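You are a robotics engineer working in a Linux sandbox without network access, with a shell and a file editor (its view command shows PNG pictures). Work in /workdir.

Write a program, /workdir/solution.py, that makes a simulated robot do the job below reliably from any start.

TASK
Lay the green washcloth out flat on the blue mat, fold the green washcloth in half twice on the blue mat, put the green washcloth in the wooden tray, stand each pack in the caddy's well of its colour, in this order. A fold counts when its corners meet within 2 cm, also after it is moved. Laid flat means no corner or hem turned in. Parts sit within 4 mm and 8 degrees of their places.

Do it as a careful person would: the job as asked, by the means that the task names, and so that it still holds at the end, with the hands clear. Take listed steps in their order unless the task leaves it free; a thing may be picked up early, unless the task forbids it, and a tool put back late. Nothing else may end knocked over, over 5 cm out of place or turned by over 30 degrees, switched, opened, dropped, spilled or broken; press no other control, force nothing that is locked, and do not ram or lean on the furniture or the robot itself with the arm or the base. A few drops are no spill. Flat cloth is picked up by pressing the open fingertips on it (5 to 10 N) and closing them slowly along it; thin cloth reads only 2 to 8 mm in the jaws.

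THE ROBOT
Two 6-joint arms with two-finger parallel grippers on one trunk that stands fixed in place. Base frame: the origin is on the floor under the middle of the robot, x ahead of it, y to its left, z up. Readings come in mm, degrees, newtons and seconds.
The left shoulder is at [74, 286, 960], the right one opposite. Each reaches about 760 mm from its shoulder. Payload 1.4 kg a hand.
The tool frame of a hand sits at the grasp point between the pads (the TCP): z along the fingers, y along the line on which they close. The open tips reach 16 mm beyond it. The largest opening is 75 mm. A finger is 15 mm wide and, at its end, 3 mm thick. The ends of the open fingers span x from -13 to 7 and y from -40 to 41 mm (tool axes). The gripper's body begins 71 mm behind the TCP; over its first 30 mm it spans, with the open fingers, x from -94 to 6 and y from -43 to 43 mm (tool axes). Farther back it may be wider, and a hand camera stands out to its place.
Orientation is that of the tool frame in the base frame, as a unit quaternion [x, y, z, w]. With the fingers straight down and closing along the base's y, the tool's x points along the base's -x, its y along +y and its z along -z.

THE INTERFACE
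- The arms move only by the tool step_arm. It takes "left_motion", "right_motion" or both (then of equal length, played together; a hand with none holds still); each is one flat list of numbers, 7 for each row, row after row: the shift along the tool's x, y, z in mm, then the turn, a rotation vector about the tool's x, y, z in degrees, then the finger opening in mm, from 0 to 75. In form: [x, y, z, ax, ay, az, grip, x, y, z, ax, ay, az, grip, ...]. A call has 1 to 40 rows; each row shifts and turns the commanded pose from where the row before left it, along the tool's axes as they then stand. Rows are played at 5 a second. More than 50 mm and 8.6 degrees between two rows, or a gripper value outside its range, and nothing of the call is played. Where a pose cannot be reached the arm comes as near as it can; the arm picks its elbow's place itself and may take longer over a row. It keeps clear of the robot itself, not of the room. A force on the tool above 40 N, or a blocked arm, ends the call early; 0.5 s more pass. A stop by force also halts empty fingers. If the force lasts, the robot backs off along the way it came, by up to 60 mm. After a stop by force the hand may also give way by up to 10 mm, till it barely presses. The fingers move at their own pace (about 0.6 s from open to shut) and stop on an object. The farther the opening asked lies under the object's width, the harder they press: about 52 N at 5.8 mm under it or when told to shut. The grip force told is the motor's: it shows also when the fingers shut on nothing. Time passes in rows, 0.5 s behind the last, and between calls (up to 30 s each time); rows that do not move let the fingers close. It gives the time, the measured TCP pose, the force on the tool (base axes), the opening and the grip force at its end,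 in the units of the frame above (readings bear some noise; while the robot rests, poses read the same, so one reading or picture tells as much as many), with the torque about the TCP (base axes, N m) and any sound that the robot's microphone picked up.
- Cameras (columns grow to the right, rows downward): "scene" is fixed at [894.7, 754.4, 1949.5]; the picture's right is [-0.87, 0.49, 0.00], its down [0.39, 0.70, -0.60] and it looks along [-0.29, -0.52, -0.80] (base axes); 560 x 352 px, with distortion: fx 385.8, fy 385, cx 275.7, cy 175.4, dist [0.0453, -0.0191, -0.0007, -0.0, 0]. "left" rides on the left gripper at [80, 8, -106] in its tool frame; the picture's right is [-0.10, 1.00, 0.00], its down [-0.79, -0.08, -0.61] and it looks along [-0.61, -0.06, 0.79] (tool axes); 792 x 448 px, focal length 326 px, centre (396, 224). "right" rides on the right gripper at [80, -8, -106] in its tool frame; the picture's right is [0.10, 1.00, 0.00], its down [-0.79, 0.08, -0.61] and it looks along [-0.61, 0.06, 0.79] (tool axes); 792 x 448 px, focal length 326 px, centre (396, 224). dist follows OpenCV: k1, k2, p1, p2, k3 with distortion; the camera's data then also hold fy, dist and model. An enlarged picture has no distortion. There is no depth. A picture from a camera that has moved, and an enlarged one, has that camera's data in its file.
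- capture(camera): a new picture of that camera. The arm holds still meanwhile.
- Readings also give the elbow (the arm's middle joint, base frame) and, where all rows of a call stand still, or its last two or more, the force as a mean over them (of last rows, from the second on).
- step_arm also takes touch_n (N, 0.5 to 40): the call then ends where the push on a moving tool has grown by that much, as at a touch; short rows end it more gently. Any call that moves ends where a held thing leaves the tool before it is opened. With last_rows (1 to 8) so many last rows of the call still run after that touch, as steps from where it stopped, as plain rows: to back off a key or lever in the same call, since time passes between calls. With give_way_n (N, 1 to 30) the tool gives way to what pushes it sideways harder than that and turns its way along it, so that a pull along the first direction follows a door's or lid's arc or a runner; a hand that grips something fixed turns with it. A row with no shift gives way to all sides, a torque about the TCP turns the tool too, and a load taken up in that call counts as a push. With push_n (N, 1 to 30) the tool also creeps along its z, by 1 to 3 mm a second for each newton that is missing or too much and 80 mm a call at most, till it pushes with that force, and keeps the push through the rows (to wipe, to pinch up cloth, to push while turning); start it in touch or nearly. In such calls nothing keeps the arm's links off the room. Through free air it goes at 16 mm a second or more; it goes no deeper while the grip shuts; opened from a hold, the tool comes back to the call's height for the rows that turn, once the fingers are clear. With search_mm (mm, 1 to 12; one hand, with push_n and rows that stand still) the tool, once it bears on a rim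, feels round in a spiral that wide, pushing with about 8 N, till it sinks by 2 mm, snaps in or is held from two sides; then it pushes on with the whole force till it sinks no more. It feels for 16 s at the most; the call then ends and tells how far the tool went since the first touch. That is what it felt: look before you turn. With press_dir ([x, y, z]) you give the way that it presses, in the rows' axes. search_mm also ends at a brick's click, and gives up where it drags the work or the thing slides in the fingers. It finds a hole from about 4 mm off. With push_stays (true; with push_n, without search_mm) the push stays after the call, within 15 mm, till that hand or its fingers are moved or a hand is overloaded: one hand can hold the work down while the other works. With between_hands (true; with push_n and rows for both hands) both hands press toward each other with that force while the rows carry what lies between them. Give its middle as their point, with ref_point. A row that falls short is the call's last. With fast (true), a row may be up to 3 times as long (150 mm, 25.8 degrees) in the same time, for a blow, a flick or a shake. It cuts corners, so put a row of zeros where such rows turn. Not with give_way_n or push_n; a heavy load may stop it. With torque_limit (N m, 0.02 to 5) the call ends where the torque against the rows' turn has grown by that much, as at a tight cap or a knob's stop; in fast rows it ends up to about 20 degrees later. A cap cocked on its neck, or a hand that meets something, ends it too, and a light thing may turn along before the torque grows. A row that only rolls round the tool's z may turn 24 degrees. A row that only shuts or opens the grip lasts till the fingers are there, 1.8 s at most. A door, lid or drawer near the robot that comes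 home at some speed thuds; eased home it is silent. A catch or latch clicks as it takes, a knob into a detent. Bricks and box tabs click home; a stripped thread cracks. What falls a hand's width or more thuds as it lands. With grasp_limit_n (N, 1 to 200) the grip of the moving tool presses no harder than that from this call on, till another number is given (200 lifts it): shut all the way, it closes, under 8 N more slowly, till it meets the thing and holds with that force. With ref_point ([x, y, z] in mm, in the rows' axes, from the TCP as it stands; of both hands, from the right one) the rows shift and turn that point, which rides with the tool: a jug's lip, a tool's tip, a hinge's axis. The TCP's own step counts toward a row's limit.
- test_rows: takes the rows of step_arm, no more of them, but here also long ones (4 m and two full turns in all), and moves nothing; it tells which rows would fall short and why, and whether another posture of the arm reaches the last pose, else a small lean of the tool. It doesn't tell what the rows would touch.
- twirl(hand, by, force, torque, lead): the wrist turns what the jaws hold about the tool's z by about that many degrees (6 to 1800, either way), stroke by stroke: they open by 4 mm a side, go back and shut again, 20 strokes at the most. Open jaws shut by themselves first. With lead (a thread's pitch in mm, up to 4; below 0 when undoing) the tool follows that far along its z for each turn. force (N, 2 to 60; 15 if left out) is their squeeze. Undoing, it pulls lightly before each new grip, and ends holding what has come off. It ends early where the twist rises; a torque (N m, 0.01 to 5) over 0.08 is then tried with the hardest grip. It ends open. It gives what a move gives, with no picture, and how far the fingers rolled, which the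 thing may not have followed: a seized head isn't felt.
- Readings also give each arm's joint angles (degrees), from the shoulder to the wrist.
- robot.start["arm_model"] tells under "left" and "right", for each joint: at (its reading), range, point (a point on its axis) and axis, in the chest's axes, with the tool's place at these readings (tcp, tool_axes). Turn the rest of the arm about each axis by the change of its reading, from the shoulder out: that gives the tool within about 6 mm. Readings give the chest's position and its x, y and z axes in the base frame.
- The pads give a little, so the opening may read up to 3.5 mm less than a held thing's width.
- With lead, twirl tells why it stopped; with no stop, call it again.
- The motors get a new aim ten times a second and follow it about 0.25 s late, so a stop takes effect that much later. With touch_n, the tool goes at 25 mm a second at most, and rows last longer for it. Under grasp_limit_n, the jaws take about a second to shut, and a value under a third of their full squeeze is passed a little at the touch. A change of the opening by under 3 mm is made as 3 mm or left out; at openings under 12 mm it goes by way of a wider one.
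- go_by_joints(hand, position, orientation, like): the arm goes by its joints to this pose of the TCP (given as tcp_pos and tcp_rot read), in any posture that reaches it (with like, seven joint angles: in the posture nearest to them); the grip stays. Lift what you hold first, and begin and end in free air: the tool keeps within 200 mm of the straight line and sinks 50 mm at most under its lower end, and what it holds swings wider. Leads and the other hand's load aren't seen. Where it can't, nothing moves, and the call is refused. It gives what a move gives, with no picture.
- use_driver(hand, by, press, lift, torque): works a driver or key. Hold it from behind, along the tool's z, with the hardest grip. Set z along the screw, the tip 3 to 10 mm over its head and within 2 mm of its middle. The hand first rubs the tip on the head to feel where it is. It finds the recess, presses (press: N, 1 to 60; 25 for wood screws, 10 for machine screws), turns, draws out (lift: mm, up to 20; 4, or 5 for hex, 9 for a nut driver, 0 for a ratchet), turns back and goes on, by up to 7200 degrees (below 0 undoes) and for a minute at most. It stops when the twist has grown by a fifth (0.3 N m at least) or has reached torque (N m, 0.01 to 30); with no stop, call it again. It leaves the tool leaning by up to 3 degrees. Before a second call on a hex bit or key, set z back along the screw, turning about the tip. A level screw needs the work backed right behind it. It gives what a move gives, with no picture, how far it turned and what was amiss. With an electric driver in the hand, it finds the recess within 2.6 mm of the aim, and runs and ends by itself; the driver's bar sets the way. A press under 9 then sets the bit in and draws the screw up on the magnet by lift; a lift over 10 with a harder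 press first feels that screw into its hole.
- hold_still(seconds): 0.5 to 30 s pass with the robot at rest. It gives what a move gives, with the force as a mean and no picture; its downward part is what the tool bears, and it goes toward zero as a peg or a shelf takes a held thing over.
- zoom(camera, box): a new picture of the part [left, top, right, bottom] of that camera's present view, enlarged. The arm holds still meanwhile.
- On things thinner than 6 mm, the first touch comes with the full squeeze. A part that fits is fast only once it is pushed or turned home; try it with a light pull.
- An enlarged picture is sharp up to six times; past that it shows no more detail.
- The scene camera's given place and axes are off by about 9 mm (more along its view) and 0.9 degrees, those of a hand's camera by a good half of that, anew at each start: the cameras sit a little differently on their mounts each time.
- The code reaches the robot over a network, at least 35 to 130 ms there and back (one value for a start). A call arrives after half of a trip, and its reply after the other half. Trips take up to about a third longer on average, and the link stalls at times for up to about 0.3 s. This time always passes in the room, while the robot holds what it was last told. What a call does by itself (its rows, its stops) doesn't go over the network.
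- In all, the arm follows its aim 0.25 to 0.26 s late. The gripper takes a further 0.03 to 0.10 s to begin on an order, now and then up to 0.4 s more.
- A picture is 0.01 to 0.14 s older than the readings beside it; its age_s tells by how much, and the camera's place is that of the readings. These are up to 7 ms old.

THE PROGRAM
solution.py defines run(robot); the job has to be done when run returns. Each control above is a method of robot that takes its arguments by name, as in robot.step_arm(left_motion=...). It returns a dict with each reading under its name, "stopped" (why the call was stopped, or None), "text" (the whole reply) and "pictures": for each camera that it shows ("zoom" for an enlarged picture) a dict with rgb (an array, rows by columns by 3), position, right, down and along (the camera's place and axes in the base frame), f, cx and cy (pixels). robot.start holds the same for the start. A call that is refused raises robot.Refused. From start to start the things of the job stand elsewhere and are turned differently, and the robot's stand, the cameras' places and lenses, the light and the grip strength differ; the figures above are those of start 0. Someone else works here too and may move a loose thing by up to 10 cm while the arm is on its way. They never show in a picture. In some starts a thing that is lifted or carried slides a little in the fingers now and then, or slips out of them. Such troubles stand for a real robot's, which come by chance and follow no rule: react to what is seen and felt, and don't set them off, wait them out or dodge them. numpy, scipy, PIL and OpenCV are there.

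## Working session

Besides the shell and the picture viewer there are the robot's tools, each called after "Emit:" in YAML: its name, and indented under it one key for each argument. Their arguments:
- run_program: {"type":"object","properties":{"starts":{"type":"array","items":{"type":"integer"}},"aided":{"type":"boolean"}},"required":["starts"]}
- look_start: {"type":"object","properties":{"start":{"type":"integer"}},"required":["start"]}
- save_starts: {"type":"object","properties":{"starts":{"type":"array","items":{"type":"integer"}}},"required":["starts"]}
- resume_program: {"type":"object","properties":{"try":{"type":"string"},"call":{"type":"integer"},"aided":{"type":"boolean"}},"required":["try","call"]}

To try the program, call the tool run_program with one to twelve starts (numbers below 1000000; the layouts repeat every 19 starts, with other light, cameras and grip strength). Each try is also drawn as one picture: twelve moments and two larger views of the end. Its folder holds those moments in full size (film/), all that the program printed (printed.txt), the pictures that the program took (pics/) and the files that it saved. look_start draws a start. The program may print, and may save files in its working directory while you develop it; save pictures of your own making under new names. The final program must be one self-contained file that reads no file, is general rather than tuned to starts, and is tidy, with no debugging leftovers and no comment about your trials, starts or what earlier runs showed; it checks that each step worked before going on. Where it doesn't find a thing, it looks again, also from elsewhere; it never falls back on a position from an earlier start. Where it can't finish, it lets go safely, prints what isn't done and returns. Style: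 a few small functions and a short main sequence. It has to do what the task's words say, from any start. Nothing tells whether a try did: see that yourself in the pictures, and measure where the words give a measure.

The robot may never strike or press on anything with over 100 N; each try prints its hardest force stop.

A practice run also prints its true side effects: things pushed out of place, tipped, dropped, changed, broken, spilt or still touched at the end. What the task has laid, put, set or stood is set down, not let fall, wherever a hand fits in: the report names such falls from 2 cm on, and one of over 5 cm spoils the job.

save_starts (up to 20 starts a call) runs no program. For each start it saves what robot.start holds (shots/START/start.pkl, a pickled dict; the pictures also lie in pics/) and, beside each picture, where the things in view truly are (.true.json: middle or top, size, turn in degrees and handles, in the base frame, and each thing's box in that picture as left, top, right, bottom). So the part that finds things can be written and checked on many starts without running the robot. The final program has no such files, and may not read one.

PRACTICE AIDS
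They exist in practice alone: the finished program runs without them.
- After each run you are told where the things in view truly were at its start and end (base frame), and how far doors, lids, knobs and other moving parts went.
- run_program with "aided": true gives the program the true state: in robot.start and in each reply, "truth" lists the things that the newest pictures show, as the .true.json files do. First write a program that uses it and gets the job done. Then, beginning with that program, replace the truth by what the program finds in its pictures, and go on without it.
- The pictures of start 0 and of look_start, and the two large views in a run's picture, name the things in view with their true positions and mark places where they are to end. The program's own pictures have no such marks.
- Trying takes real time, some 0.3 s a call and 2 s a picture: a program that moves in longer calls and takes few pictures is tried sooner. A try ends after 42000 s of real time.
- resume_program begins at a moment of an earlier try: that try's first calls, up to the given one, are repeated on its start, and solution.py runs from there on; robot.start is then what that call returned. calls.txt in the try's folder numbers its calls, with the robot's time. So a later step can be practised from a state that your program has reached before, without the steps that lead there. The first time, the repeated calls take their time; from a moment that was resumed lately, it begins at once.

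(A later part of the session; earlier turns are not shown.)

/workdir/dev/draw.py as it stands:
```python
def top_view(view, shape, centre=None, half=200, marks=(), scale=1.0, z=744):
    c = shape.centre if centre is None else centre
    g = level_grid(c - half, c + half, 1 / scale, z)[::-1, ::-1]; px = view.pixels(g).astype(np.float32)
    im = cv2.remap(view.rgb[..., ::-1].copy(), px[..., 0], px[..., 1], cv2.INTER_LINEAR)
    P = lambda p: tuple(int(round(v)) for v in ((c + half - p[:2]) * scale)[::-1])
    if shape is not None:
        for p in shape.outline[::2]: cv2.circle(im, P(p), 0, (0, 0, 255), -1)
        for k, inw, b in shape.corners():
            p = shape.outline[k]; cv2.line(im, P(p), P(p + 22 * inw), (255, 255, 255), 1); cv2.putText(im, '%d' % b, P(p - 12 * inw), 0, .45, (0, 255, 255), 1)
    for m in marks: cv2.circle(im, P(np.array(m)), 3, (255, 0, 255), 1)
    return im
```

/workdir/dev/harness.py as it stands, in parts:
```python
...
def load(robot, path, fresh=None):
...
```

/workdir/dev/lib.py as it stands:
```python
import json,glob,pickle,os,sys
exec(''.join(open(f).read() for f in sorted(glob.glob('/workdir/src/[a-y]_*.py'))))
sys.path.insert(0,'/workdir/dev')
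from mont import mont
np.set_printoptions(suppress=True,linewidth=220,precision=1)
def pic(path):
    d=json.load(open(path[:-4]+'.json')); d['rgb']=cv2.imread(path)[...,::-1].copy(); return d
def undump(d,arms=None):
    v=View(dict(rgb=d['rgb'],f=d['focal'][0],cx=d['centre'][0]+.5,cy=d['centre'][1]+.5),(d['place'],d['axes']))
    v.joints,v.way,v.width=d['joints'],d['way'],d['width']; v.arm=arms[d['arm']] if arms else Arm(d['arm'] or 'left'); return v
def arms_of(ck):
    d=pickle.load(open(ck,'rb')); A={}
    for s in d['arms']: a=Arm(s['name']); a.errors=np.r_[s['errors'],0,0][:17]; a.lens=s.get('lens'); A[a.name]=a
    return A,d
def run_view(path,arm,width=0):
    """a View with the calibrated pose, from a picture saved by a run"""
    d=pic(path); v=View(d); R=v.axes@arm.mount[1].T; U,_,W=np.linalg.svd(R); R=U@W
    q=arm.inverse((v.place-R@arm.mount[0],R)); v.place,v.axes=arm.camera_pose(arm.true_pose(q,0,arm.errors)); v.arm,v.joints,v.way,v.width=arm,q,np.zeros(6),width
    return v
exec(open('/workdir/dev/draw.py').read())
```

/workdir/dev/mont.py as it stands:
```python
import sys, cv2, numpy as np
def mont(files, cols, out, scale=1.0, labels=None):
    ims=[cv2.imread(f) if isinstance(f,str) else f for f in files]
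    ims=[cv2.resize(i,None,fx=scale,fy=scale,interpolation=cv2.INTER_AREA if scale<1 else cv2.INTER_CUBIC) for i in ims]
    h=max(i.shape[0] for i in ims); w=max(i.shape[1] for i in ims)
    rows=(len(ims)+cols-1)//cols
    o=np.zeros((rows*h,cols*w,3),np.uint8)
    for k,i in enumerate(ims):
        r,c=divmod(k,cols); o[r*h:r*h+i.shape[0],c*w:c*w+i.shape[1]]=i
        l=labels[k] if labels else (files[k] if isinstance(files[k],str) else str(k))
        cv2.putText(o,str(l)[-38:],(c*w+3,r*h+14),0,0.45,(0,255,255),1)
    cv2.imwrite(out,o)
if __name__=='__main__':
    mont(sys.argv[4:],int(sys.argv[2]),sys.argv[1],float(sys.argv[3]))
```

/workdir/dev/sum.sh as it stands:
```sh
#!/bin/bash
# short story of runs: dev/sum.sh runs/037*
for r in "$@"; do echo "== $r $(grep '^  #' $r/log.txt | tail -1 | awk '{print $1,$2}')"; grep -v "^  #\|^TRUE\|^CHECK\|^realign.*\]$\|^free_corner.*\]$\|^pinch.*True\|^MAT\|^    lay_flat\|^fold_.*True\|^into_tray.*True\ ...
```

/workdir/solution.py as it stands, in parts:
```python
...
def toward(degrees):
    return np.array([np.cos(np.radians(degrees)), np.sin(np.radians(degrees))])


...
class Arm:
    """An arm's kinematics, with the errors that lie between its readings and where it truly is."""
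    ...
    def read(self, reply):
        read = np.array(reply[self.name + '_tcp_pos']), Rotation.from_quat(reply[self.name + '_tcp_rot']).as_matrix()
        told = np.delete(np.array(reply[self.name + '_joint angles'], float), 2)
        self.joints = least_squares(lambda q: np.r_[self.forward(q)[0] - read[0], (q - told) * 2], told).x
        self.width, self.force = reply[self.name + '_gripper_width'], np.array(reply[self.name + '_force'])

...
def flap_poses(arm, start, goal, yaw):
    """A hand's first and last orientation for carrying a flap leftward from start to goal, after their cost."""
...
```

```bash
cd /workdir; W=170 dev/sum.sh runs/037_start0 runs/037_start6 runs/037_start9 | cut -c1-190; grep CHECK runs/037_*/log.txt; ls runs/037_start0 | head -60
```

```text
== runs/037_start0 #374 t=743.6
SEE 1 S([519.1, 227.9] [196.2, 220.3] yaw 2.6 a 0.48 u 0) v2 lack 64.9 fill 0.713 [762.0, 744.0, 750.0, 744.0] 0.42 spread 229
drag (left ([517.3, 136.5] R(-49,3)) ([556.3, -129.9, 783.5] R(-66,48))) -> True
SEE 2 S([558.3, 22.2] [271.3, 257.7] yaw -38.7 a 0.84 u 0) v2 lack 74.4 fill 0.779 [744.0, 745.0, 759.0, 745.0] 0.82 spread 363
lay_by_hem ({left:([537.9, 181.2] R(-51,6)) right:([406.9, 0.5] R(-21,0))} 216) -> True
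SEE 3 S([500.8, -84.8] [259.2, 260.5] yaw -2.8 a 0.98 u 0) v2 lack 18.1 fill 0.941 [746.0, 745.0, 747.0, 744.0] 0.96 spread 363
lay_by_hem ({left:([393.9, 30.5] R(-15,0)) right:([392.7, -179.7] R(15,0))} 212) -> True
SEE 4 S([494.7, -67.2] [265.0, 258.8] yaw 5.6 a 1.01 u 0) v2 lack 8.4 fill 0.954 [745.0, 745.0, 747.0, 744.0] 1.0 spread 367
drag (left ([373.1, 28.6] R(-40,0)) ([472.2, 300.3, 784.0] R(-85,0))) -> True
SEE 5 S([480.1, 150.5] [261.8, 267.6] yaw -41.0 a 0.99 u 0) v2 lack 37.7 fill 0.910 [757.0, 744.0, 747.0, 696.0] 0.97 spread 363
drag (right ([489.1, -11.7] R(-265,9)) ([561.1, -140.8, 784.0] R(-241,0))) -> True
SEE 6 S([517.3, 4.1] [278.9, 264.5] yaw -26.9 a 0.97 u 0) v2 lack 28.9 fill 0.850 [745.0, 745.0, 759.0, 742.0] 0.95 spread 367
lay_by_hem ({left:([459.9, 160.5] R(-38,0)) right:([371.3, -46.5] R(-8,0))} 216) -> True
SEE 7 S([505.9, -72.8] [258.1, 259.8] yaw 0.1 a 0.97 u 0) v2 lack 14.1 fill 0.932 [744.0, 745.0, 748.0, 744.0] 0.96 spread 355
lay_by_hem ({left:([397.8, 35.5] R(-16,0)) right:([394.1, -177.8] R(14,0))} 216) -> True
SEE 8 S([494.8, -62.7] [255.2, 259.7] yaw 5.5 a 0.95 u 0) v2 lack 18.2 fill 0.920 [744.0, 745.0, 748.0, 744.0] 0.93 spread 354
drag (left ([389.7, 34.0] R(-43,0)) ([472.2, 300.3, 784.0] R(-88,0))) -> True
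SEE 9 S([479.1, 155.8] [254.9, 281.4] yaw -39.2 a 0.92 u 0) v2 lack 42.1 fill 0.827 [765.0, 744.0, 746.0, 705.0] 0.9 spread 363
drag (left ([486.1, -8.5] R(-84,15)) ([555.5, -130.9, 783.9] R(-60,45))) -> True
SEE 10 S([527.9, -7.1] [299.4, 261.2] yaw -30.2 a 0.96 u 0) v2 lack 39.1 fill 0.791 [744.0, 745.0, 772.0, 743.0] 0.93 spread 362
lay_by_hem ({left:([470.0, 156.0] R(-39,0)) right:([379.2, -50.2] R(-9,0))} 216) -> True
SEE 11 S([502.1, -72.3] [258.0, 262.3] yaw -0.0 a 1.00 u 0) v2 lack 9.0 fill 0.954 [747.0, 745.0, 748.0, 744.0] 0.99 spread 360
free_corner (134.98) -> None
free_corner (-135.02) -> None
    fold_once D(-6,126|759) C(6,123|744) B(11,-129|744) A(-12,-121|761)
SEE 12 S([464.2, -67.7] [126.1, 266.0] yaw -0.0 a 0.49 u 0) v2 lack 8.9 fill 0.944 [759.0, 744.0, 744.0, 761.0] 0.48 spread 256
fold_again  -> False
    fold_again D(-6,126|759) C(6,123|744) B(11,-129|744) A(-12,-121|761)
SEE 13 S([465.5, -67.7] [127.3, 266.0] yaw -0.0 a 0.49 u 0) v2 lack 9.0 fill 0.936 [759.0, 744.0, 744.0, 761.0] 0.48 spread 256
fold_again  -> False
    fold_again D(-6,126|759) C(6,123|744) B(11,-129|744) A(-12,-121|761)
SEE 14 S([465.1, -67.6] [127.9, 266.1] yaw -0.0 a 0.49 u 0) v2 lack 9.5 fill 0.932 [759.0, 744.0, 744.0, 761.0] 0.48 spread 256
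fold_again  -> False
    fold_again D(-6,126|759) C(6,123|744) B(11,-129|744) A(-12,-121|761)
SEE 15 S([466.0, -67.7] [126.1, 266.2] yaw -0.1 a 0.49 u 0) v2 lack 8.2 fill 0.946 [759.0, 744.0, 744.0, 761.0] 0.48 spread 256
fold_again  -> False
    fold_again D(-6,126|759) C(6,123|744) B(12,-129|744) A(-11,-121|761)
SEE 16 S([465.0, -67.7] [127.5, 266.3] yaw -0.2 a 0.49 u 0) v2 lack 9.9 fill 0.930 [759.0, 744.0, 744.0, 761.0] 0.48 spread 256
fold_again  -> False
    fold_again D(-6,126|759) C(6,123|744) B(12,-129|744) A(-11,-121|761)
SEE 17 S([464.3, -67.5] [126.3, 265.7] yaw -0.0 a 0.49 u 0) v2 lack 9.5 fill 0.940 [759.0, 744.0, 744.0, 761.0] 0.48 spread 256
fold_again  -> False
    fold_again D(-6,126|759) C(6,123|744) B(11,-129|744) A(-12,-121|761)
SEE 18 S([464.5, -67.6] [126.5, 266.0] yaw -0.0 a 0.49 u 0) v2 lack 9.6 fill 0.938 [759.0, 744.0, 744.0, 761.0] 0.48 spread 256
fold_again  -> False
    fold_again D(-6,126|759) C(6,123|744) B(11,-129|744) A(-12,-121|761)
SEE 19 S([465.7, -67.7] [126.8, 266.0] yaw -0.0 a 0.49 u 0) v2 lack 8.6 fill 0.939 [759.0, 744.0, 744.0, 761.0] 0.48 spread 256
fold_again  -> False
    fold_again D(-6,126|759) C(6,123|744) B(11,-129|744) A(-12,-121|761)
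SEE 20 S([464.8, -67.6] [127.2, 266.3] yaw -0.2 a 0.49 u 0) v2 lack 9.8 fill 0.935 [759.0, 744.0, 744.0, 761.0] 0.48 spread 256
fold_again  -> False
    fold_again D(-6,126|759) C(6,123|744) B(12,-129|744) A(-11,-121|761)
SEE 21 S([464.5, -67.6] [126.7, 266.2] yaw -0.1 a 0.49 u 0) v2 lack 9.7 fill 0.938 [759.0, 744.0, 744.0, 761.0] 0.48 spread 256
    fold_again D(-9,39|760) C(-1,36|744) B(-33,-121|784) A(44,46|759)
SEE 22 S([455.5, -48.8] [136.8, 215.2] yaw -8.4 a 0.32 u 0) v2 lack 61.9 fill 0.702 [760.0, 744.0, 784.0, 759.0] 0.33 spread 184
SEE 23 S([457.8, -53.0] [142.5, 223.9] yaw -8.3 a 0.35 u 0) v2 lack 64.4 fill 0.706 [760.0, 744.0, 784.0, 759.0] 0.33 spread 184
drag (left ([506.2, 34.5] R(-132,0)) ([472.2, 300.3, 784.0] R(-87,0))) -> True
SEE 24 S([484.5, 199.9] [143.9, 228.3] yaw 34.8 a 0.36 u 0) v2 lack 63.7 fill 0.710 [754.0, 743.0, 786.0, 755.0] 0.34 spread 183
drag (right ([490.8, 101.5] R(53,27)) ([561.4, -142.4, 784.6] R(-262,6))) -> True
SEE 25 S([568.0, -39.7] [133.7, 284.1] yaw 36.4 a 0.41 u 0) v2 lack 92.4 fill 0.695 [754.0, 744.0, 776.0, 758.0] 0.37 spread 234
drag (left ([465.6, 19.1] R(-1,6)) ([472.2, 300.3, 784.0] R(-46,0))) -> True
SEE 26 S([503.0, 212.7] [140.0, 252.4] yaw -9.7 a 0.37 u 0) v4 lack 89.1 fill 0.683 [762.0, 743.0, 775.0, 769.0] 0.34 spread 222
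drag (right ([438.0, 119.8] R(33,21)) ([560.6, -143.2, 784.8] R(78,9))) -> True
SEE 27 S([575.1, -48.6] [138.2, 281.2] yaw 31.7 a 0.41 u 0) v2 lack 102.4 fill 0.674 [757.0, 744.0, 770.0, 761.0] 0.38 spread 241
RuntimeError: time limit
== runs/037_start6 #317 t=732.6
SEE 1 S([442.7, 360.9] [185.3, 208.4] yaw 21.3 a 0.40 u 0) v2 lack 56.4 fill 0.675 [766.0, 743.0, 747.0, 763.0] 0.36 spread 230
drag (left ([487.0, 285.4] R(-25,0)) ([499.8, -54.8, 785.3] R(-70,21))) -> True
SEE 2 S([465.1, 92.9] [264.0, 260.6] yaw -37.1 a 0.66 u 0) v2 lack 138.0 fill 0.622 [746.0, 747.0, 754.0, 767.0] 0.66 spread 364
lay_by_hem ({left:([424.4, 145.2] R(5,0)) right:([489.3, -67.8] R(35,6))} 216) -> True
SEE 3 S([413.2, 40.0] [261.6, 260.0] yaw 16.8 a 0.89 u 0) v4 lack 59.3 fill 0.845 [744.0, 746.0, 747.0, 760.0] 0.87 spread 355
lay_by_hem ({left:([329.4, 123.8] R(-12,0)) right:([337.9, -96.4] R(18,0))} 216) -> True
SEE 4 S([425.5, 19.9] [256.2, 260.1] yaw 13.0 a 0.89 u 0) v3 lack 60.1 fill 0.860 [744.0, 746.0, 747.0, 757.0] 0.88 spread 350
drag (left ([500.3, 152.2] R(62,0)) ([412.7, 399.2, 784.0] R(-253,0))) -> True
SEE 5 S([425.9, 240.6] [263.8, 262.1] yaw -38.5 a 0.88 u 0) v4 lack 69.4 fill 0.818 [747.0, 743.0, 745.0, 752.0] 0.84 spread 367
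lay_by_hem ({left:([315.6, 272.3] R(20,0)) right:([444.5, 81.1] R(50,18))} 216) -> True
SEE 6 S([425.9, 26.5] [259.0, 259.5] yaw 12.2 a 0.90 u 0) v3 lack 63.9 fill 0.867 [748.0, 745.0, 745.0, 753.0] 0.9 spread 356
lay_by_hem ({left:([354.5, 117.5] R(-17,0)) right:([340.9, -107.6] R(13,0))} 216) -> True
SEE 7 S([422.6, 30.3] [257.7, 262.0] yaw 13.5 a 0.90 u 0) v4 lack 56.9 fill 0.864 [747.0, 745.0, 744.0, 756.0] 0.89 spread 352
drag (left ([495.3, 164.3] R(64,0)) ([412.7, 399.2, 784.0] R(-251,0))) -> True
SEE 8 S([418.2, 239.6] [279.6, 249.5] yaw -42.8 a 0.85 u 0) v4 lack 69.2 fill 0.788 [757.0, 743.0, 744.0, 752.0] 0.82 spread 366
lay_by_hem ({left:([314.0, 274.0] R(19,0)) right:([436.4, 80.0] R(49,15))} 216) -> True
SEE 9 S([424.9, 28.6] [258.2, 260.1] yaw 12.0 a 0.90 u 0) v3 lack 62.1 fill 0.862 [749.0, 745.0, 744.0, 754.0] 0.89 spread 354
lay_by_hem ({left:([352.6, 116.9] R(-17,0)) right:([339.9, -102.9] R(13,0))} 216) -> True
SEE 10 S([418.3, 31.7] [258.5, 260.7] yaw 15.4 a 0.90 u 0) v3 lack 60.7 fill 0.858 [749.0, 745.0, 744.0, 757.0] 0.88 spread 352
drag (left ([482.5, 165.5] R(69,0)) ([412.7, 399.2, 784.0] R(-253,0))) -> True
SEE 11 S([415.7, 242.7] [241.6, 280.4] yaw 44.4 a 0.83 u 0) v4 lack 68.5 fill 0.786 [764.0, 743.0, 744.0, 753.0] 0.79 spread 364
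drag (left ([429.6, 85.2] R(-87,0)) ([499.2, -55.0, 785.3] R(-64,21))) -> True
SEE 12 S([454.1, 77.4] [258.9, 281.7] yaw -23.6 a 0.88 u 0) v2 lack 80.4 fill 0.776 [747.0, 745.0, 769.0, 753.0] 0.85 spread 363
drag (left ([401.3, 235.7] R(-68,0)) ([412.7, 399.2, 784.0] R(-94,0))) -> True
SEE 13 S([420.5, 238.3] [249.8, 276.5] yaw 44.4 a 0.83 u 0) v2 lack 67.8 fill 0.774 [764.0, 743.0, 748.0, 753.0] 0.79 spread 367
drag (left ([422.6, 371.2] R(89,0)) ([412.7, 399.2, 784.0] R(-251,0))) -> True
SEE 14 S([406.9, 267.9] [287.8, 237.3] yaw -44.6 a 0.78 u 0) v2 lack 85.3 fill 0.737 [773.0, 743.0, 745.0, 752.0] 0.74 spread 366
drag (left ([425.7, 106.6] R(-87,0)) ([499.3, -54.9, 785.3] R(-65,21))) -> True
SEE 15 S([450.9, 87.4] [257.8, 281.7] yaw -23.7 a 0.88 u 0) v2 lack 81.8 fill 0.784 [746.0, 745.0, 762.0, 753.0] 0.86 spread 367
drag (right ([398.1, 245.5] R(81,42)) ([501.7, -60.1, 784.0] R(-234,0))) -> True
SEE 16 S([521.7, -87.9] [228.2, 235.4] yaw 3.3 a 0.58 u 0) v2 lack 69.8 fill 0.696 [762.0, 745.0, 747.0, 755.0] 0.58 spread 251
RuntimeError: time limit
== runs/037_start9 #61 t=92.2
<run_path>.GiveUp: the wooden tray was not found
runs/037_start0/log.txt:CHECKPOINT lay_flat1 33
runs/037_start0/log.txt:CHECKPOINT fold_once1 192
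runs/037_start0/log.txt:CHECKPOINT fold_again1 219
runs/037_start0/log.txt:CHECKPOINT fold_again2 225
runs/037_start0/log.txt:CHECKPOINT fold_again3 231
runs/037_start0/log.txt:CHECKPOINT fold_again4 237
runs/037_start0/log.txt:CHECKPOINT fold_again5 243
runs/037_start0/log.txt:CHECKPOINT fold_again6 249
runs/037_start0/log.txt:CHECKPOINT fold_again7 255
runs/037_start0/log.txt:CHECKPOINT fold_again8 261
runs/037_start0/log.txt:CHECKPOINT fold_again9 267
runs/037_start0/log.txt:CHECKPOINT fold_again10 273
runs/037_start0/log.txt:CHECKPOINT lay_flat2 291
runs/037_start1/log.txt:CHECKPOINT lay_flat1 37
runs/037_start1/log.txt:CHECKPOINT fold_once1 77
runs/037_start1/log.txt:CHECKPOINT fold_again1 104
runs/037_start1/log.txt:CHECKPOINT into_tray1 125
runs/037_start6/log.txt:CHECKPOINT lay_flat1 37
calls.txt
ck_fold_again1.pkl
ck_fold_again10.pkl
ck_fold_again2.pkl
ck_fold_again3.pkl
ck_fold_again4.pkl
ck_fold_again5.pkl
ck_fold_again6.pkl
ck_fold_again7.pkl
ck_fold_again8.pkl
ck_fold_again9.pkl
ck_fold_once1.pkl
ck_lay_flat1.pkl
ck_lay_flat2.pkl
film
film.png
log.txt
pics
printed.txt
solution.py
t_01.png
t_02.png
t_03.png
t_04.png
t_05.png
t_06.png
t_07.png
t_08.png
t_09.png
t_10.png
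t_11.png
t_12.png
t_13.png
t_14.png
t_15.png
t_16.png
t_17.png
t_18.png
t_19.png
t_20.png
t_21.png
t_22.png
t_23.png
t_24.png
t_25.png
t_26.png
t_27.png
```

```bash
cd /workdir; python3 dev/mont.py /tmp/m.png 4 1.0 runs/037_start0/t_0[1-9].png runs/037_start0/t_1[0-2].png; grep -n "realign\|pinch" runs/037_start0/log.txt | sed -n 14,40p | cut -c1-170
```

```text
379:realign (S([464.5, -67.6] [126.7, 266.2] yaw -0.1 a 0.49 u 0) [405.5, 57.0] 100) -> [-1.3, -19.5, 1.9]
407:pinch ({left:([506.2, 34.5] R(-132,0))}) -> True
427:pinch ({right:([490.8, 101.5] R(53,27))}) -> True
445:pinch ({left:([465.6, 19.1] R(-1,6))}) -> True
468:pinch ({right:([438.0, 119.8] R(33,21))}) -> True
487:pinch ({left:([473.4, 20.6] R(-10,6))}) -> True
```

View /tmp/m.png

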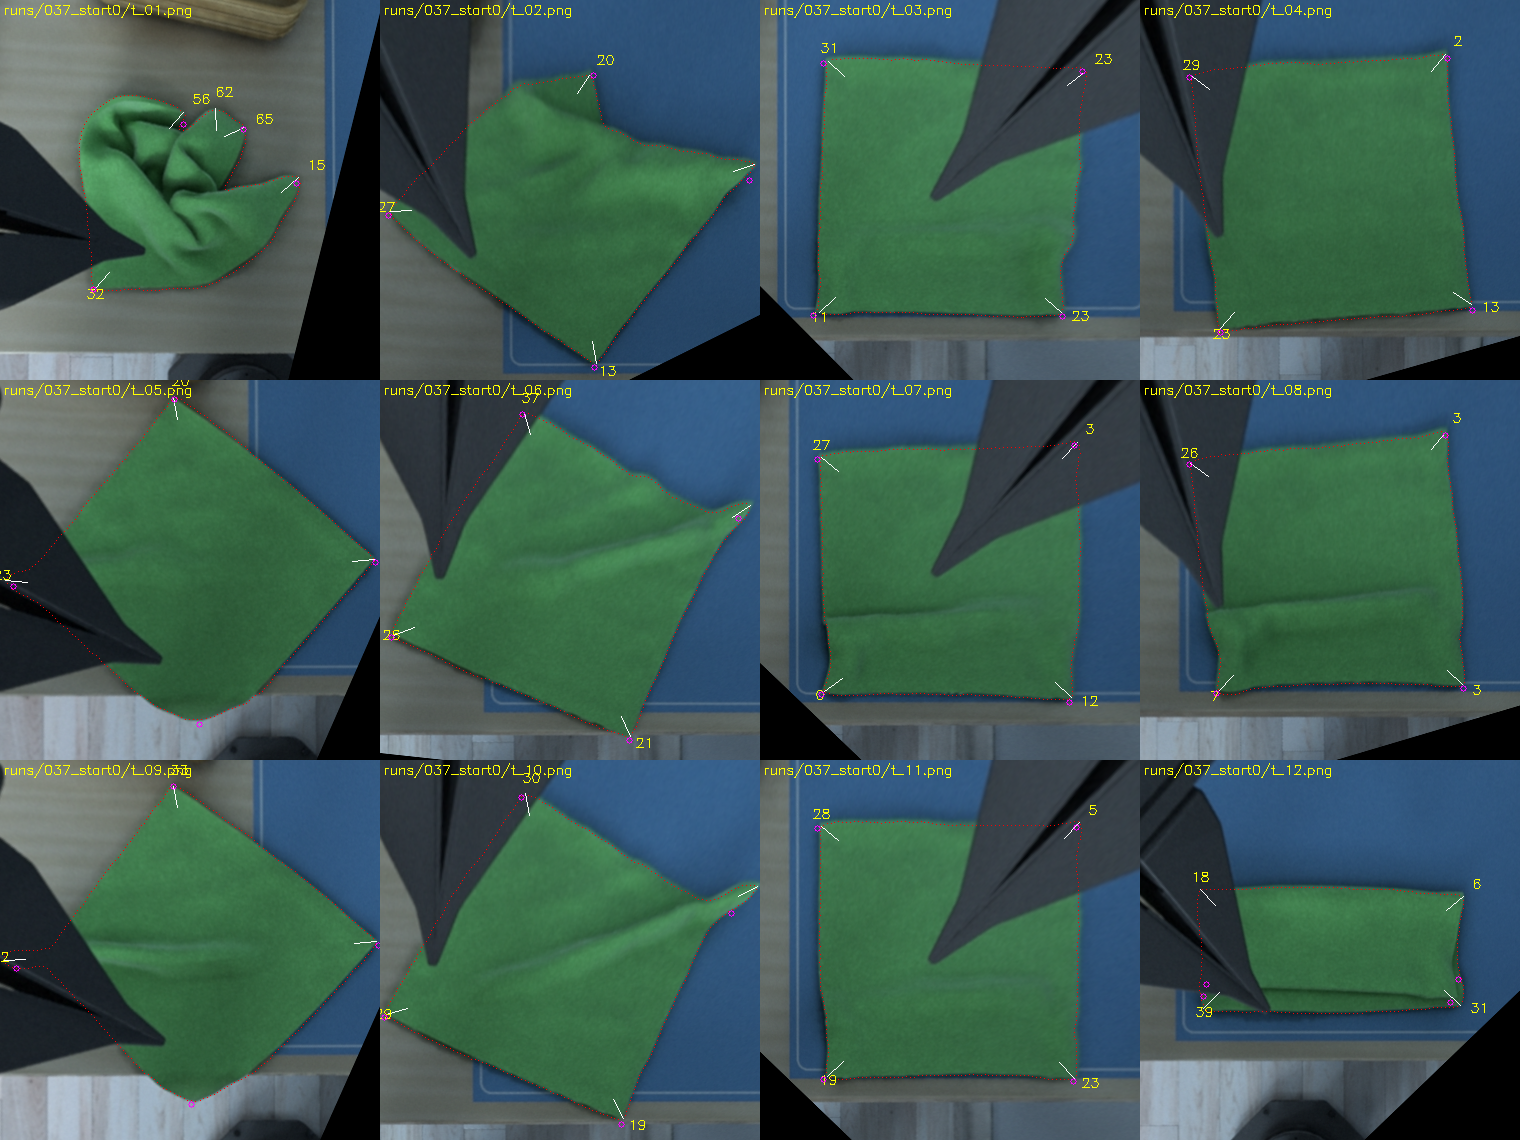

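```bash
cd /workdir; sed -n '/CHECKPOINT fold_once1/,/CHECKPOINT fold_again2/p' runs/037_start0/log.txt | cut -c1-200 | grep -v "^TRUE"; ls runs/037_start0/pics | grep png | awk -F_ '$1>=192 && $1<=222' | tr '\n' ' '
```

```text
CHECKPOINT fold_once1 192
  #193 t=468.8 rt=1.7 step_arm 11  l:[383.2, 52.6, 833.3] F[0.9, -0.1, 0.5] w47.9 r:[384.4, -193.8, 831.0] F[1.1, -0.4, 0.7] w47.9
  #194 t=468.8 rt=0.5 capture  {'camera': 'left'}
free_corner (134.98) -> [374.4, 51.1]
  #195 t=468.8 rt=0.5 capture  {'camera': 'right'}
free_corner (-135.02) -> [371.2, -194.5]
  #196 t=470.9 rt=1.0 step_arm 5  l:[383.2, 45.0, 784.7] F[1.3, 0.2, -0.5] w47.9 r:[379.4, -186.9, 782.1] F[-0.7, 0.1, -0.1] w47.9
  #197 t=472.3 rt=0.8 step_arm 4  l:[383.9, 44.3, 785.5] F[0.2, -0.2, 0.3] w47.9 r:[384.0, -185.2, 783.5] F[0.0, 0.5, -0.9] w47.9
  #198 t=474.1 rt=2.4 step_arm 6  l:[384.3, 41.4, 761.2] F[-1.1, 1.9, 4.8] w47.9 r:[383.3, -184.0, 759.1] F[-1.2, -0.3, 5.8] w47.6
  #199 t=477.4 rt=10.1 step_arm 13  l:[380.5, 22.6, 762.0] F[0.2, 1.5, 3.7] w4.1 r:[380.1, -167.6, 759.4] F[-0.2, -2.3, 6.9] w4.1
  #200 t=478.7 rt=3.9 step_arm 3  l:[382.3, 22.7, 771.9] F[0.1, -0.9, -0.6] w4.1 r:[382.4, -169.4, 770.0] F[0.5, -0.3, -0.6] w4.1
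pinch ({left:([389.4, 41.1] R(-10,0)) right:([386.2, -184.5] R(10,0))} [502.1, -72.3]) -> True
  #201 t=484.1 rt=13.7 step_arm 24  l:[488.2, 28.2, 854.8] F[0.3, -1.0, -0.4] w4.1 r:[492.6, -170.8, 856.9] F[-1.7, -0.3, 0.0] w4.1
  #202 t=484.1 rt=0.7 capture  {'camera': 'left'}
free_corner (134.98) -> None
  #203 t=484.1 rt=0.8 capture  {'camera': 'right'}
free_corner (-135.02) -> None
  #204 t=486.0 rt=5.1 step_arm 5  l:[430.0, 21.2, 817.7] F[1.9, -1.7, -0.2] w4.1 r:[429.1, -168.5, 809.9] F[1.6, 1.3, -0.7] w4.1
  #205 t=486.0 rt=0.7 capture  {'camera': 'left'}
free_corner (134.98) -> [418.5, 55.9]
  #206 t=486.0 rt=0.8 capture  {'camera': 'right'}
free_corner (-135.02) -> [420.1, -198.7]
  #207 t=487.4 rt=3.7 step_arm 3  l:[458.2, 27.8, 814.5] F[-0.6, -0.5, 0.9] w4.1 r:[461.1, -168.8, 811.3] F[-1.5, 0.3, 0.3] w4.1
  #208 t=487.4 rt=0.8 capture  {'camera': 'left'}
free_corner (135.35) -> [417.6, 56.2]
  #209 t=487.4 rt=0.8 capture  {'camera': 'right'}
free_corner (-134.65) -> [417.3, -200.1]
  #210 t=489.7 rt=5.9 step_arm 7  l:[427.6, 27.6, 773.4] F[2.3, -1.7, -0.5] w4.1 r:[426.5, -161.6, 770.3] F[1.7, -0.3, 0.7] w4.1
  #211 t=491.2 rt=6.4 step_arm 4  l:[426.4, 29.0, 772.3] F[0.2, -0.9, 0.3] w4.1 r:[422.6, -162.2, 769.3] F[-1.1, -0.9, 0.5] w4.1
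  #212 t=492.8 rt=4.7 step_arm 5  l:[428.9, 47.8, 771.8] F[2.3, -0.5, 0.2] w39.4 r:[425.0, -180.8, 769.5] F[2.2, 0.9, 0.2] w39.8
  #213 t=494.8 rt=3.3 step_arm 7  l:[428.8, 50.6, 867.5] F[-1.0, 0.6, -1.4] w39.4 r:[424.9, -181.6, 867.8] F[-0.6, -0.2, -1.1] w39.8
fold_once (S([502.1, -72.3] [258.0, 262.3] yaw -0.0 a 1.00 u 0)) -> True
  #214 t=494.8 rt=0.5 capture  {'camera': 'scene'}
    fold_once D(-6,126|759) C(6,123|744) B(11,-129|744) A(-12,-121|761)
  #215 t=494.8 rt=0.4 capture  {'camera': 'scene'}
  #216 t=498.6 rt=1.9 step_arm 14  l:[376.5, -20.0, 934.5] F[1.2, -0.9, -0.6] w0.0 r:[294.8, -379.4, 999.7] F[-0.3, 0.4, 1.0] w39.8
  #217 t=498.6 rt=0.5 capture  {'camera': 'left'}
  #218 t=500.8 rt=1.0 step_arm 5  l:[376.2, -19.9, 934.3] F[0.5, -0.6, -0.1] w74.5
  #219 t=500.8 rt=0.5 capture  {'camera': 'left'}
SEE 12 S([464.2, -67.7] [126.1, 266.0] yaw -0.0 a 0.49 u 0) views 2 lack 8.9 fill 0.944 [[418, 59], [430, 56], [435, -196], [412, -188]] [759.0, 744.0, 744.0, 761.0] 0.48 spread 256
CHECKPOINT fold_again1 219
fold_again (S([464.2, -67.7] [126.1, 266.0] yaw -0.0 a 0.49 u 0)) -> False
  #220 t=500.8 rt=0.5 capture  {'camera': 'scene'}
    fold_again D(-6,126|759) C(6,123|744) B(11,-129|744) A(-12,-121|761)
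  #221 t=500.8 rt=0.4 capture  {'camera': 'scene'}
  #222 t=502.5 rt=0.6 step_arm 3  l:[375.1, -18.8, 934.4] F[0.2, -0.3, -0.3] w0.0 r:[292.3, -378.5, 999.1] F[-1.4, 0.0, -0.7] w39.8
  #223 t=502.5 rt=0.5 capture  {'camera': 'left'}
  #224 t=504.5 rt=0.9 step_arm 5  l:[374.8, -18.8, 934.6] F[-0.2, 0.1, -0.1] w74.5
  #225 t=504.5 rt=0.5 capture  {'camera': 'left'}
SEE 13 S([465.5, -67.7] [127.3, 266.0] yaw -0.0 a 0.49 u 0) views 2 lack 9.0 fill 0.936 [[418, 59], [430, 56], [435, -196], [412, -188]] [759.0, 744.0, 744.0, 761.0] 0.48 spread 256
CHECKPOINT fold_again2 225
193_left.png 205_scene.png 207_left.png 209_left.png 220_scene.png 222_left.png 
```

```bash
cd /workdir; ls runs/037_start0/pics | grep png | tr '\n' ' ' | cut -c1-1200; echo; grep -n "" runs/037_start0/calls.txt | sed -n '194,222p' | cut -c1-110
```

```text
000_left.png 000_right.png 000_scene.png 005_left.png 007_left.png 009_left.png 012_left.png 014_left.png 015_zoom.png 022_right.png 024_right.png 026_right.png 029_right.png 031_right.png 033_right.png 034_zoom.png 040_left.png 041_scene.png 043_left.png 046_left.png 060_scene.png 063_left.png 065_left.png 079_scene.png 081_left.png 083_left.png 096_scene.png 098_left.png 100_left.png 115_scene.png 117_left.png 119_left.png 134_scene.png 136_left.png 138_left.png 150_scene.png 154_left.png 156_left.png 169_scene.png 173_left.png 175_left.png 189_scene.png 191_left.png 193_left.png 205_scene.png 207_left.png 209_left.png 220_scene.png 222_left.png 224_left.png 225_scene.png 227_left.png 228_right.png 235_left.png 236_right.png 238_left.png 239_right.png 241_left.png 242_right.png 248_scene.png 249_scene.png 251_left.png 253_left.png 254_scene.png 255_scene.png 257_left.png 259_left.png 260_scene.png 261_scene.png 263_left.png 265_left.png 266_scene.png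 267_scene.png 269_left.png 271_left.png 272_scene.png 273_scene.png 275_left.png 277_left.png 278_scene.png 279_scene.png 281_left.png 283_left.png 284_scene.png 285_scene.png 287_left.png 289_left.png 290_scene.png 291_scene.png 293

194:194 468.9 s capture
195:195 469.1 s capture
196:196 470.9 s step_arm
197:197 472.3 s step_arm
198:198 474.1 s step_arm
199:199 477.4 s step_arm
200:200 478.7 s step_arm
201:201 484.1 s step_arm
202:202 484.2 s capture
203:203 484.3 s capture
204:204 486.0 s step_arm
205:205 486.1 s capture
206:206 486.2 s capture
207:207 487.4 s step_arm
208:208 487.5 s capture
209:209 487.7 s capture
210:210 489.7 s step_arm
211:211 491.2 s step_arm
212:212 492.8 s step_arm
213:213 494.8 s step_arm
214:214 494.9 s capture
215:215 495.0 s capture
216:216 498.6 s step_arm
217:217 498.7 s capture
218:218 500.8 s step_arm
219:219 500.9 s capture
220:220 501.1 s capture
221:221 501.2 s capture
222:222 502.5 s step_arm
```

```bash
cd /workdir; P=runs/037_start0/pics; python3 dev/mont.py /tmp/m.png 3 0.64 $P/235_left.png $P/238_left.png $P/241_left.png $P/236_right.png $P/239_right.png $P/242_right.png $P/251_left.png $P/253_left.png $P/249_scene.png
```

```text
(no output)
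```

View /tmp/m.png

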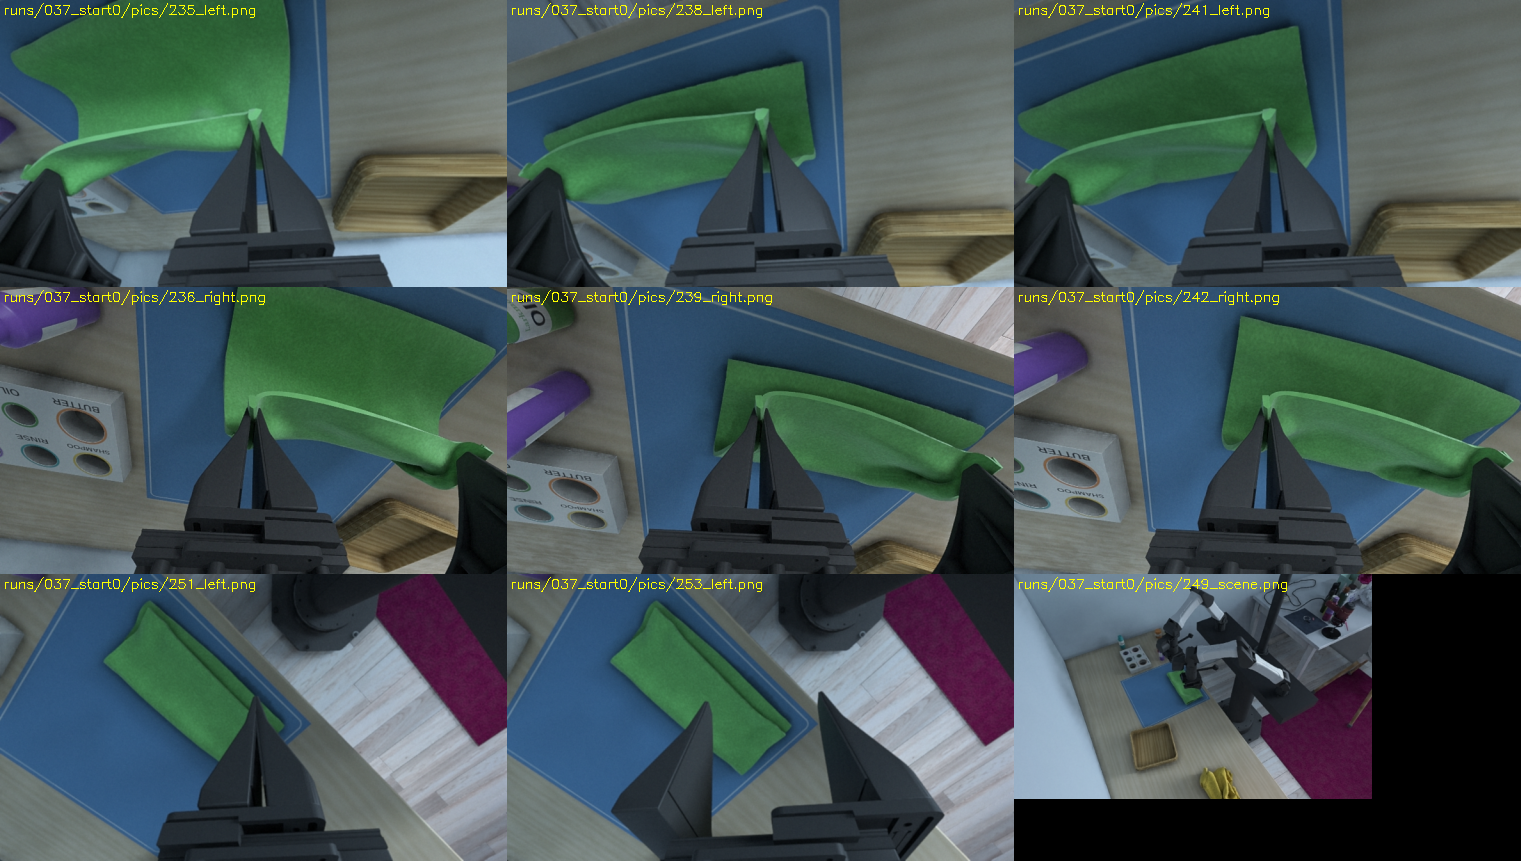

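```bash
cd /workdir
sed -n '/^def slide/,/^def [a-z]/p' runs/027_start12/solution.py; cat > /tmp/f.py <<'E'
exec(open('/workdir/dev/lib.py').read())
L,R=Arm('left'),Arm('right')
for yaw in (-25,-12,0,12,25):
  print('yaw',yaw,'   y=',*['%5d'%y for y in range(-200,101,25)])
  for x in (290,340,390,440,470,500):
    row=[]
    for y in range(-200,101,25):
        c=np.array([x,y]); a,b=toward(yaw),toward(yaw+90)
        right,left=c-63*a-127*b,c-63*a+127*b
        s=right+50*a+20*b; g=left+54*a-27*b
        cl,cr=(flap_poses(arm,s,g,yaw)[0] for arm in (L,R))
        row.append('    -' if min(cl,cr)==np.inf else ('  L%2d'%cl if cl<=cr else '  R%2d'%cr))
    print('   x=%d     '%x,*row)
E
python3 /tmp/f.py
```

```text
def slide(rig, cloth, goal, turned):
    """Press the open fingertips on the cloth, and slide it to a goal while turning it by so many degrees."""
    plans, long = [], turn('z', cloth.yaw)[:2, cloth.size.argmax()]
    for arm, along, off in itertools.product(rig.arms, (0, -35, 35, -70, 70), range(-60, 61, 15)):
        ends = cloth.centre + along * long, goal + along * turn('z', turned)[:2, :2] @ long
        yaw = arm.bearing(cloth.centre) + off - turned / 2
        Rs = [leaning(arm, point, PINCH_HEIGHTS, yaw + part * turned, most=42) for part, point in enumerate(ends)]
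        if all(R is not None and clearance(tip_pose(point, TABLE, R), 70, cloth_blocks(rig)) > 9 for point, R in zip(ends, Rs)):
            plans.append((max(map(tilt_of, Rs)) + 0.2 * abs(along) + 0.1 * abs(off), arm, ends, Rs))
    if not plans:
        return False
    _, arm, ends, Rs = min(plans, key=lambda plan: plan[0])
    hover(rig, {arm: (ends[0], Rs[0])}, 70)
    first, last = (tip_pose(point, MAT_TOP + SLIDE_PRESS - press_depth(arm, point), R) for point, R in zip(ends, Rs))
    rig.move({arm: [shifted(first, UP * 30), first]}, 10)
    rig.move({arm: [last]}, 10, rest=1)
    rig.move({arm: [shifted(last, UP * 25), shifted(last, UP * 100)]}, 15)
    return True


SLIDE_PRESS = 6.0


def turn_strip(rig, strip, opening):
yaw -25    y=  -200  -175  -150  -125  -100   -75   -50   -25     0    25    50    75   100
   x=290        L54   L43   L32   L25   L14   L 7   L 0   L 0   L 0   L 0   L 0   L 0   L 0
   x=340        L57   L46   L39   L28   L21   L14   L 7   L 0   L 0   L 0   L 0   L 0   L 0
   x=390          -   L54   L43   L35   L28   L21   L14   L 7   L 0   L 0   L 0   L 3   L 3
   x=440          -   L57   L50   L43   L35   L28   L21   L18   L10   L 6   L 9   L 9   L12
   x=470          -     -   L54   L46   L39   L32   L28   L21   L18   L12   L12   L15   L15
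   x=500          -     -   L57   L50   L46   L39   L32   L28   L21   L18   L18   L21   L21
yaw -12    y=  -200  -175  -150  -125  -100   -75   -50   -25     0    25    50    75   100
   x=290        R39   R48   L50   L35   L25   L14   L 3   L 0   L 0   L 0   L 0   L 0   L 0
   x=340        R36   R45   L54   L43   L32   L21   L10   L 3   L 0   L 0   L 0   L 0   L 0
   x=390        R39   R42   R48   L50   L39   L32   L21   L14   L 7   L 0   L 0   L 0   L 0
   x=440        R39   R45   R48   L57   L46   L39   L32   L25   L18   L10   L 7   L 0   L 0
   x=470        R42   R45     -     -   L54   L43   L35   L28   L25   L18   L14   L 7   L 3
   x=500        R45   R48     -     -   L57   L50   L43   L35   L28   L25   L18   L14   L10
yaw 0    y=  -200  -175  -150  -125  -100   -75   -50   -25     0    25    50    75   100
   x=290        R21   R30   R36   R45   L39   L21   L 7   L 0   L 0   L 0   L 0   L 0   L 0
   x=340        R21   R27   R36   R42   R48   L32   L21   L10   L 0   L 0   L 0   L 0   L 0
   x=390        R24   R30   R33   R39   R45   L43   L32   L21   L14   L 3   L 0   L 0   L 0
   x=440        R27   R30   R36   R39   R45   R48   L43   L35   L25   L18   L10   L 7   L 0
   x=470        R27   R30   R36   R42   R45     -   L50   L43   L32   L25   L18   L14   L 7
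   x=500        R30   R33   R39   R45   R48     -   L57   L46   L39   L32   L28   L21   L18
yaw 12    y=  -200  -175  -150  -125  -100   -75   -50   -25     0    25    50    75   100
   x=290        R 9   R15   R21   R27   R33   R39   L14   L 0   L 0   L 0   L 0   L 0   L 0
   x=340        R 9   R15   R21   R27   R30   R36   L35   L18   L 3   L 0   L 0   L 0   L 0
   x=390        R12   R15   R21   R24   R30   R36   R39   L35   L21   L10   L 0   L 0   L 0
   x=440        R12   R18   R21   R27   R30   R36   R39   R45   L39   L28   L18   L10   L 3
   x=470        R15   R18   R24   R27   R33   R36   R42   R48   L46   L35   L28   L21   L14
   x=500        R18   R21   R24   R30   R36   R39   R45   R48   L57   L46   L39   L32   L25
yaw 25    y=  -200  -175  -150  -125  -100   -75   -50   -25     0    25    50    75   100
   x=290        R 0   R 3   R 9   R12   R18   R24   R30   L 0   L 0   L 0   L 0   L 0   L 0
   x=340        R 0   R 3   R 6   R12   R18   R21   R27   R30   L 7   L 0   L 0   L 0   L 0
   x=390        R 0   R 3   R 6   R12   R15   R21   R24   R30   R33   L21   L 7   L 0   L 0
   x=440        R 0   R 3   R 9   R12   R15   R21   R24   R30   R36   R42   L32   L21   L10
   x=470        R 3   R 6   R 9   R12   R18   R21   R27   R33   R36   R42   R45   L32   L25
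   x=500        R 3   R 6   R12   R15   R21   R24   R30   R33   R39   R42   R48   L46   L35
```

```bash
cd /workdir; cat > /tmp/f.py <<'E'
import json,glob,numpy as np
for s in range(19):
    T={}
    for f in glob.glob(f'/workdir/shots/{s}/pics/*.true.json')+glob.glob(f'/workdir/shots/{s+19}/pics/*.true.json'):
        d=json.load(open(f))
        for t in (d if isinstance(d,list) else d.get('things',d.get('truth'))): T[t['name']]=t
    m=T['blue mat']; mc=np.array(m.get('top') or m['centre'])[:2]
    ys=[(round(mc[1]-(t.get('centre') or t['top'])[1]-t['size'][1]/2),n[:8]) for n,t in T.items() if (t.get('centre') or t.get('top')) and 't-shirt' not in n and 'size' in t and (t.get('centre') or t['top'])[1]<mc[1]-100]
    tr=T.get('wooden tray'); c=T.get('green washcloth')
    print(s,mc.round(),m.get('yaw'),sorted(ys)[:2],'tray',tr and (np.round(tr['centre'][:2]),tr['yaw']),'cloth',c and np.round(c['centre'][:2]))
E
python3 /tmp/f.py; grep -v "^TRUE" runs/037_start9/log.txt | tail -32 | cut -c1-130 | grep -v capture | head -14; ls runs/037_start9/pics | grep png | tail -12 | tr '\n' ' '
```

```text
0 [ 578. -100.] -90.0 [(220, 'scalp oi'), (222, 'curl spr')] tray None cloth [509. 242.]
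1 [428. -50.] -90.0 [(190, 'curl spr'), (240, 'white ha')] tray (array([619., 265.]), -101.0) cloth [315. 285.]
2 [528.   0.] -90.0 [(215, 'hair foa'), (216, 'hair rin')] tray None cloth [422. 358.]
3 [528.  50.] -90.0 [(240, 'white ha'), (260, 'hair foa')] tray None cloth [453. 415.]
4 [428.   0.] -90.0 [(232, 'hair rin'), (240, 'white ha')] tray (array([646., 323.]), -84.0) cloth [311. 382.]
5 [428.   0.] -90.0 [(228, 'hair rin'), (240, 'white ha')] tray (array([630., 315.]), -112.0) cloth [347. 355.]
6 [528.   0.] -90.0 [(219, 'baby sha'), (240, 'hair but')] tray None cloth [443. 364.]
7 [528.   0.] -90.0 [(198, 'hair but'), (240, 'white ha')] tray None cloth [468. 354.]
8 [528.   0.] -90.0 [(191, 'baby sha'), (240, 'white ha')] tray None cloth [438. 342.]
9 [ 578. -150.] -90.0 [(247, 'hair foa'), (313, 'scalp oi')] tray None cloth [489. 193.]
10 [ 478. -100.] -90.0 [(192, 'curl spr'), (206, 'baby sha')] tray (array([657., 241.]), -116.0) cloth [384. 284.]
11 [ 378. -100.] -90.0 [(227, 'scalp oi'), (230, 'curl spr')] tray (array([571., 219.]), -102.0) cloth [273. 245.]
12 [478. -50.] -90.0 [(213, 'scalp oi'), (240, 'white ha')] tray None cloth [384. 308.]
13 [428.   0.] -90.0 [(213, 'scalp oi'), (217, 'hair foa')] tray (array([557., 354.]), -86.0) cloth [326. 354.]
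14 [528.   0.] -90.0 [(223, 'scalp oi'), (232, 'hair rin')] tray None cloth [460. 364.]
15 [428. -50.] -90.0 [(240, 'white ha'), (260, 'hair foa')] tray None cloth [342. 305.]
16 [478.   0.] -90.0 [(217, 'scalp oi'), (232, 'curl spr')] tray (array([656., 335.]), -91.0) cloth [380. 353.]
17 [ 528. -100.] -90.0 [(199, 'scalp oi'), (222, 'curl spr')] tray None cloth [439. 270.]
18 [ 428. -100.] -90.0 [(240, 'hair foa'), (240, 'white ha')] tray (array([598., 247.]), -113.0) cloth [349. 243.]
  #38 t=58.4 rt=1.4 step_arm 7  l:[535.5, 188.0, 1001.3] F[3.3, -0.6, 1.2] w0.0 r:[309.0, -384.2, 1001.6] F[0.2, 0.4, -0.3] w74.9
  #40 t=60.5 rt=1.1 step_arm 5  l:[535.5, 187.5, 1000.7] F[-0.2, 0.2, 0.5] w74.9
  #42 t=66.1 rt=3.2 step_arm 22  l:[504.5, 188.3, 932.6] F[-3.1, 2.5, -0.6] w0.0 r:[309.3, -384.3, 1002.2] F[-0.3, -0.2, 0.0] w74.
  #44 t=69.0 rt=1.5 step_arm 5  l:[505.8, 187.6, 934.2] F[0.1, 0.2, 0.0] w74.9
  #46 t=73.8 rt=2.7 step_arm 18  l:[416.7, -33.5, 958.7] F[0.0, 0.3, 0.3] w0.0 r:[309.4, -384.7, 1002.3] F[1.7, 0.3, 0.8] w74.9
  #48 t=76.7 rt=1.7 step_arm 5  l:[417.8, -34.0, 962.7] F[-0.8, -0.3, 0.0] w74.9
  #50 t=78.7 rt=1.1 step_arm 3  l:[417.8, -35.3, 962.9] F[-0.2, 0.6, 0.4] w0.0 r:[309.4, -384.7, 1001.9] F[0.5, 0.1, 0.6] w74.9
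  #52 t=81.8 rt=1.5 step_arm 5  l:[417.7, -35.4, 962.9] F[-0.5, -0.3, 0.5] w74.9
  #54 t=83.9 rt=1.0 step_arm 3  l:[416.9, -35.8, 963.1] F[-1.5, 2.4, -1.3] w0.0 r:[309.3, -384.3, 1001.8] F[-0.7, -0.4, 0.0] w74.9
  #56 t=87.0 rt=1.5 step_arm 5  l:[417.5, -35.2, 963.9] F[0.6, 0.2, 0.5] w74.9
  #58 t=89.1 rt=1.1 step_arm 3  l:[418.3, -35.7, 963.6] F[0.3, 0.0, 0.8] w0.0 r:[309.5, -384.0, 1001.8] F[0.6, -0.2, 1.0] w74.9
  #60 t=92.2 rt=1.6 step_arm 5  l:[417.9, -35.5, 962.5] F[-0.5, 0.7, 0.6] w74.9
Traceback (most recent call last):
  File "solution.py", line 2011, in run
048_left.png 050_left.png 053_left.png 055_left.png 058_left.png 060_left.png 062_left.png 065_left.png 067_left.png 070_left.png 072_left.png 075_left.png 
```

```bash
cd /workdir; P=runs/037_start9/pics; python3 dev/mont.py /tmp/m.png 3 0.55 $P/048_left.png $P/050_left.png $P/053_left.png $P/055_left.png $P/058_left.png $P/060_left.png; tail -30 runs/037_start9/printed.txt | cut -c1-200
```

```text
EXC the wooden tray was not found
```

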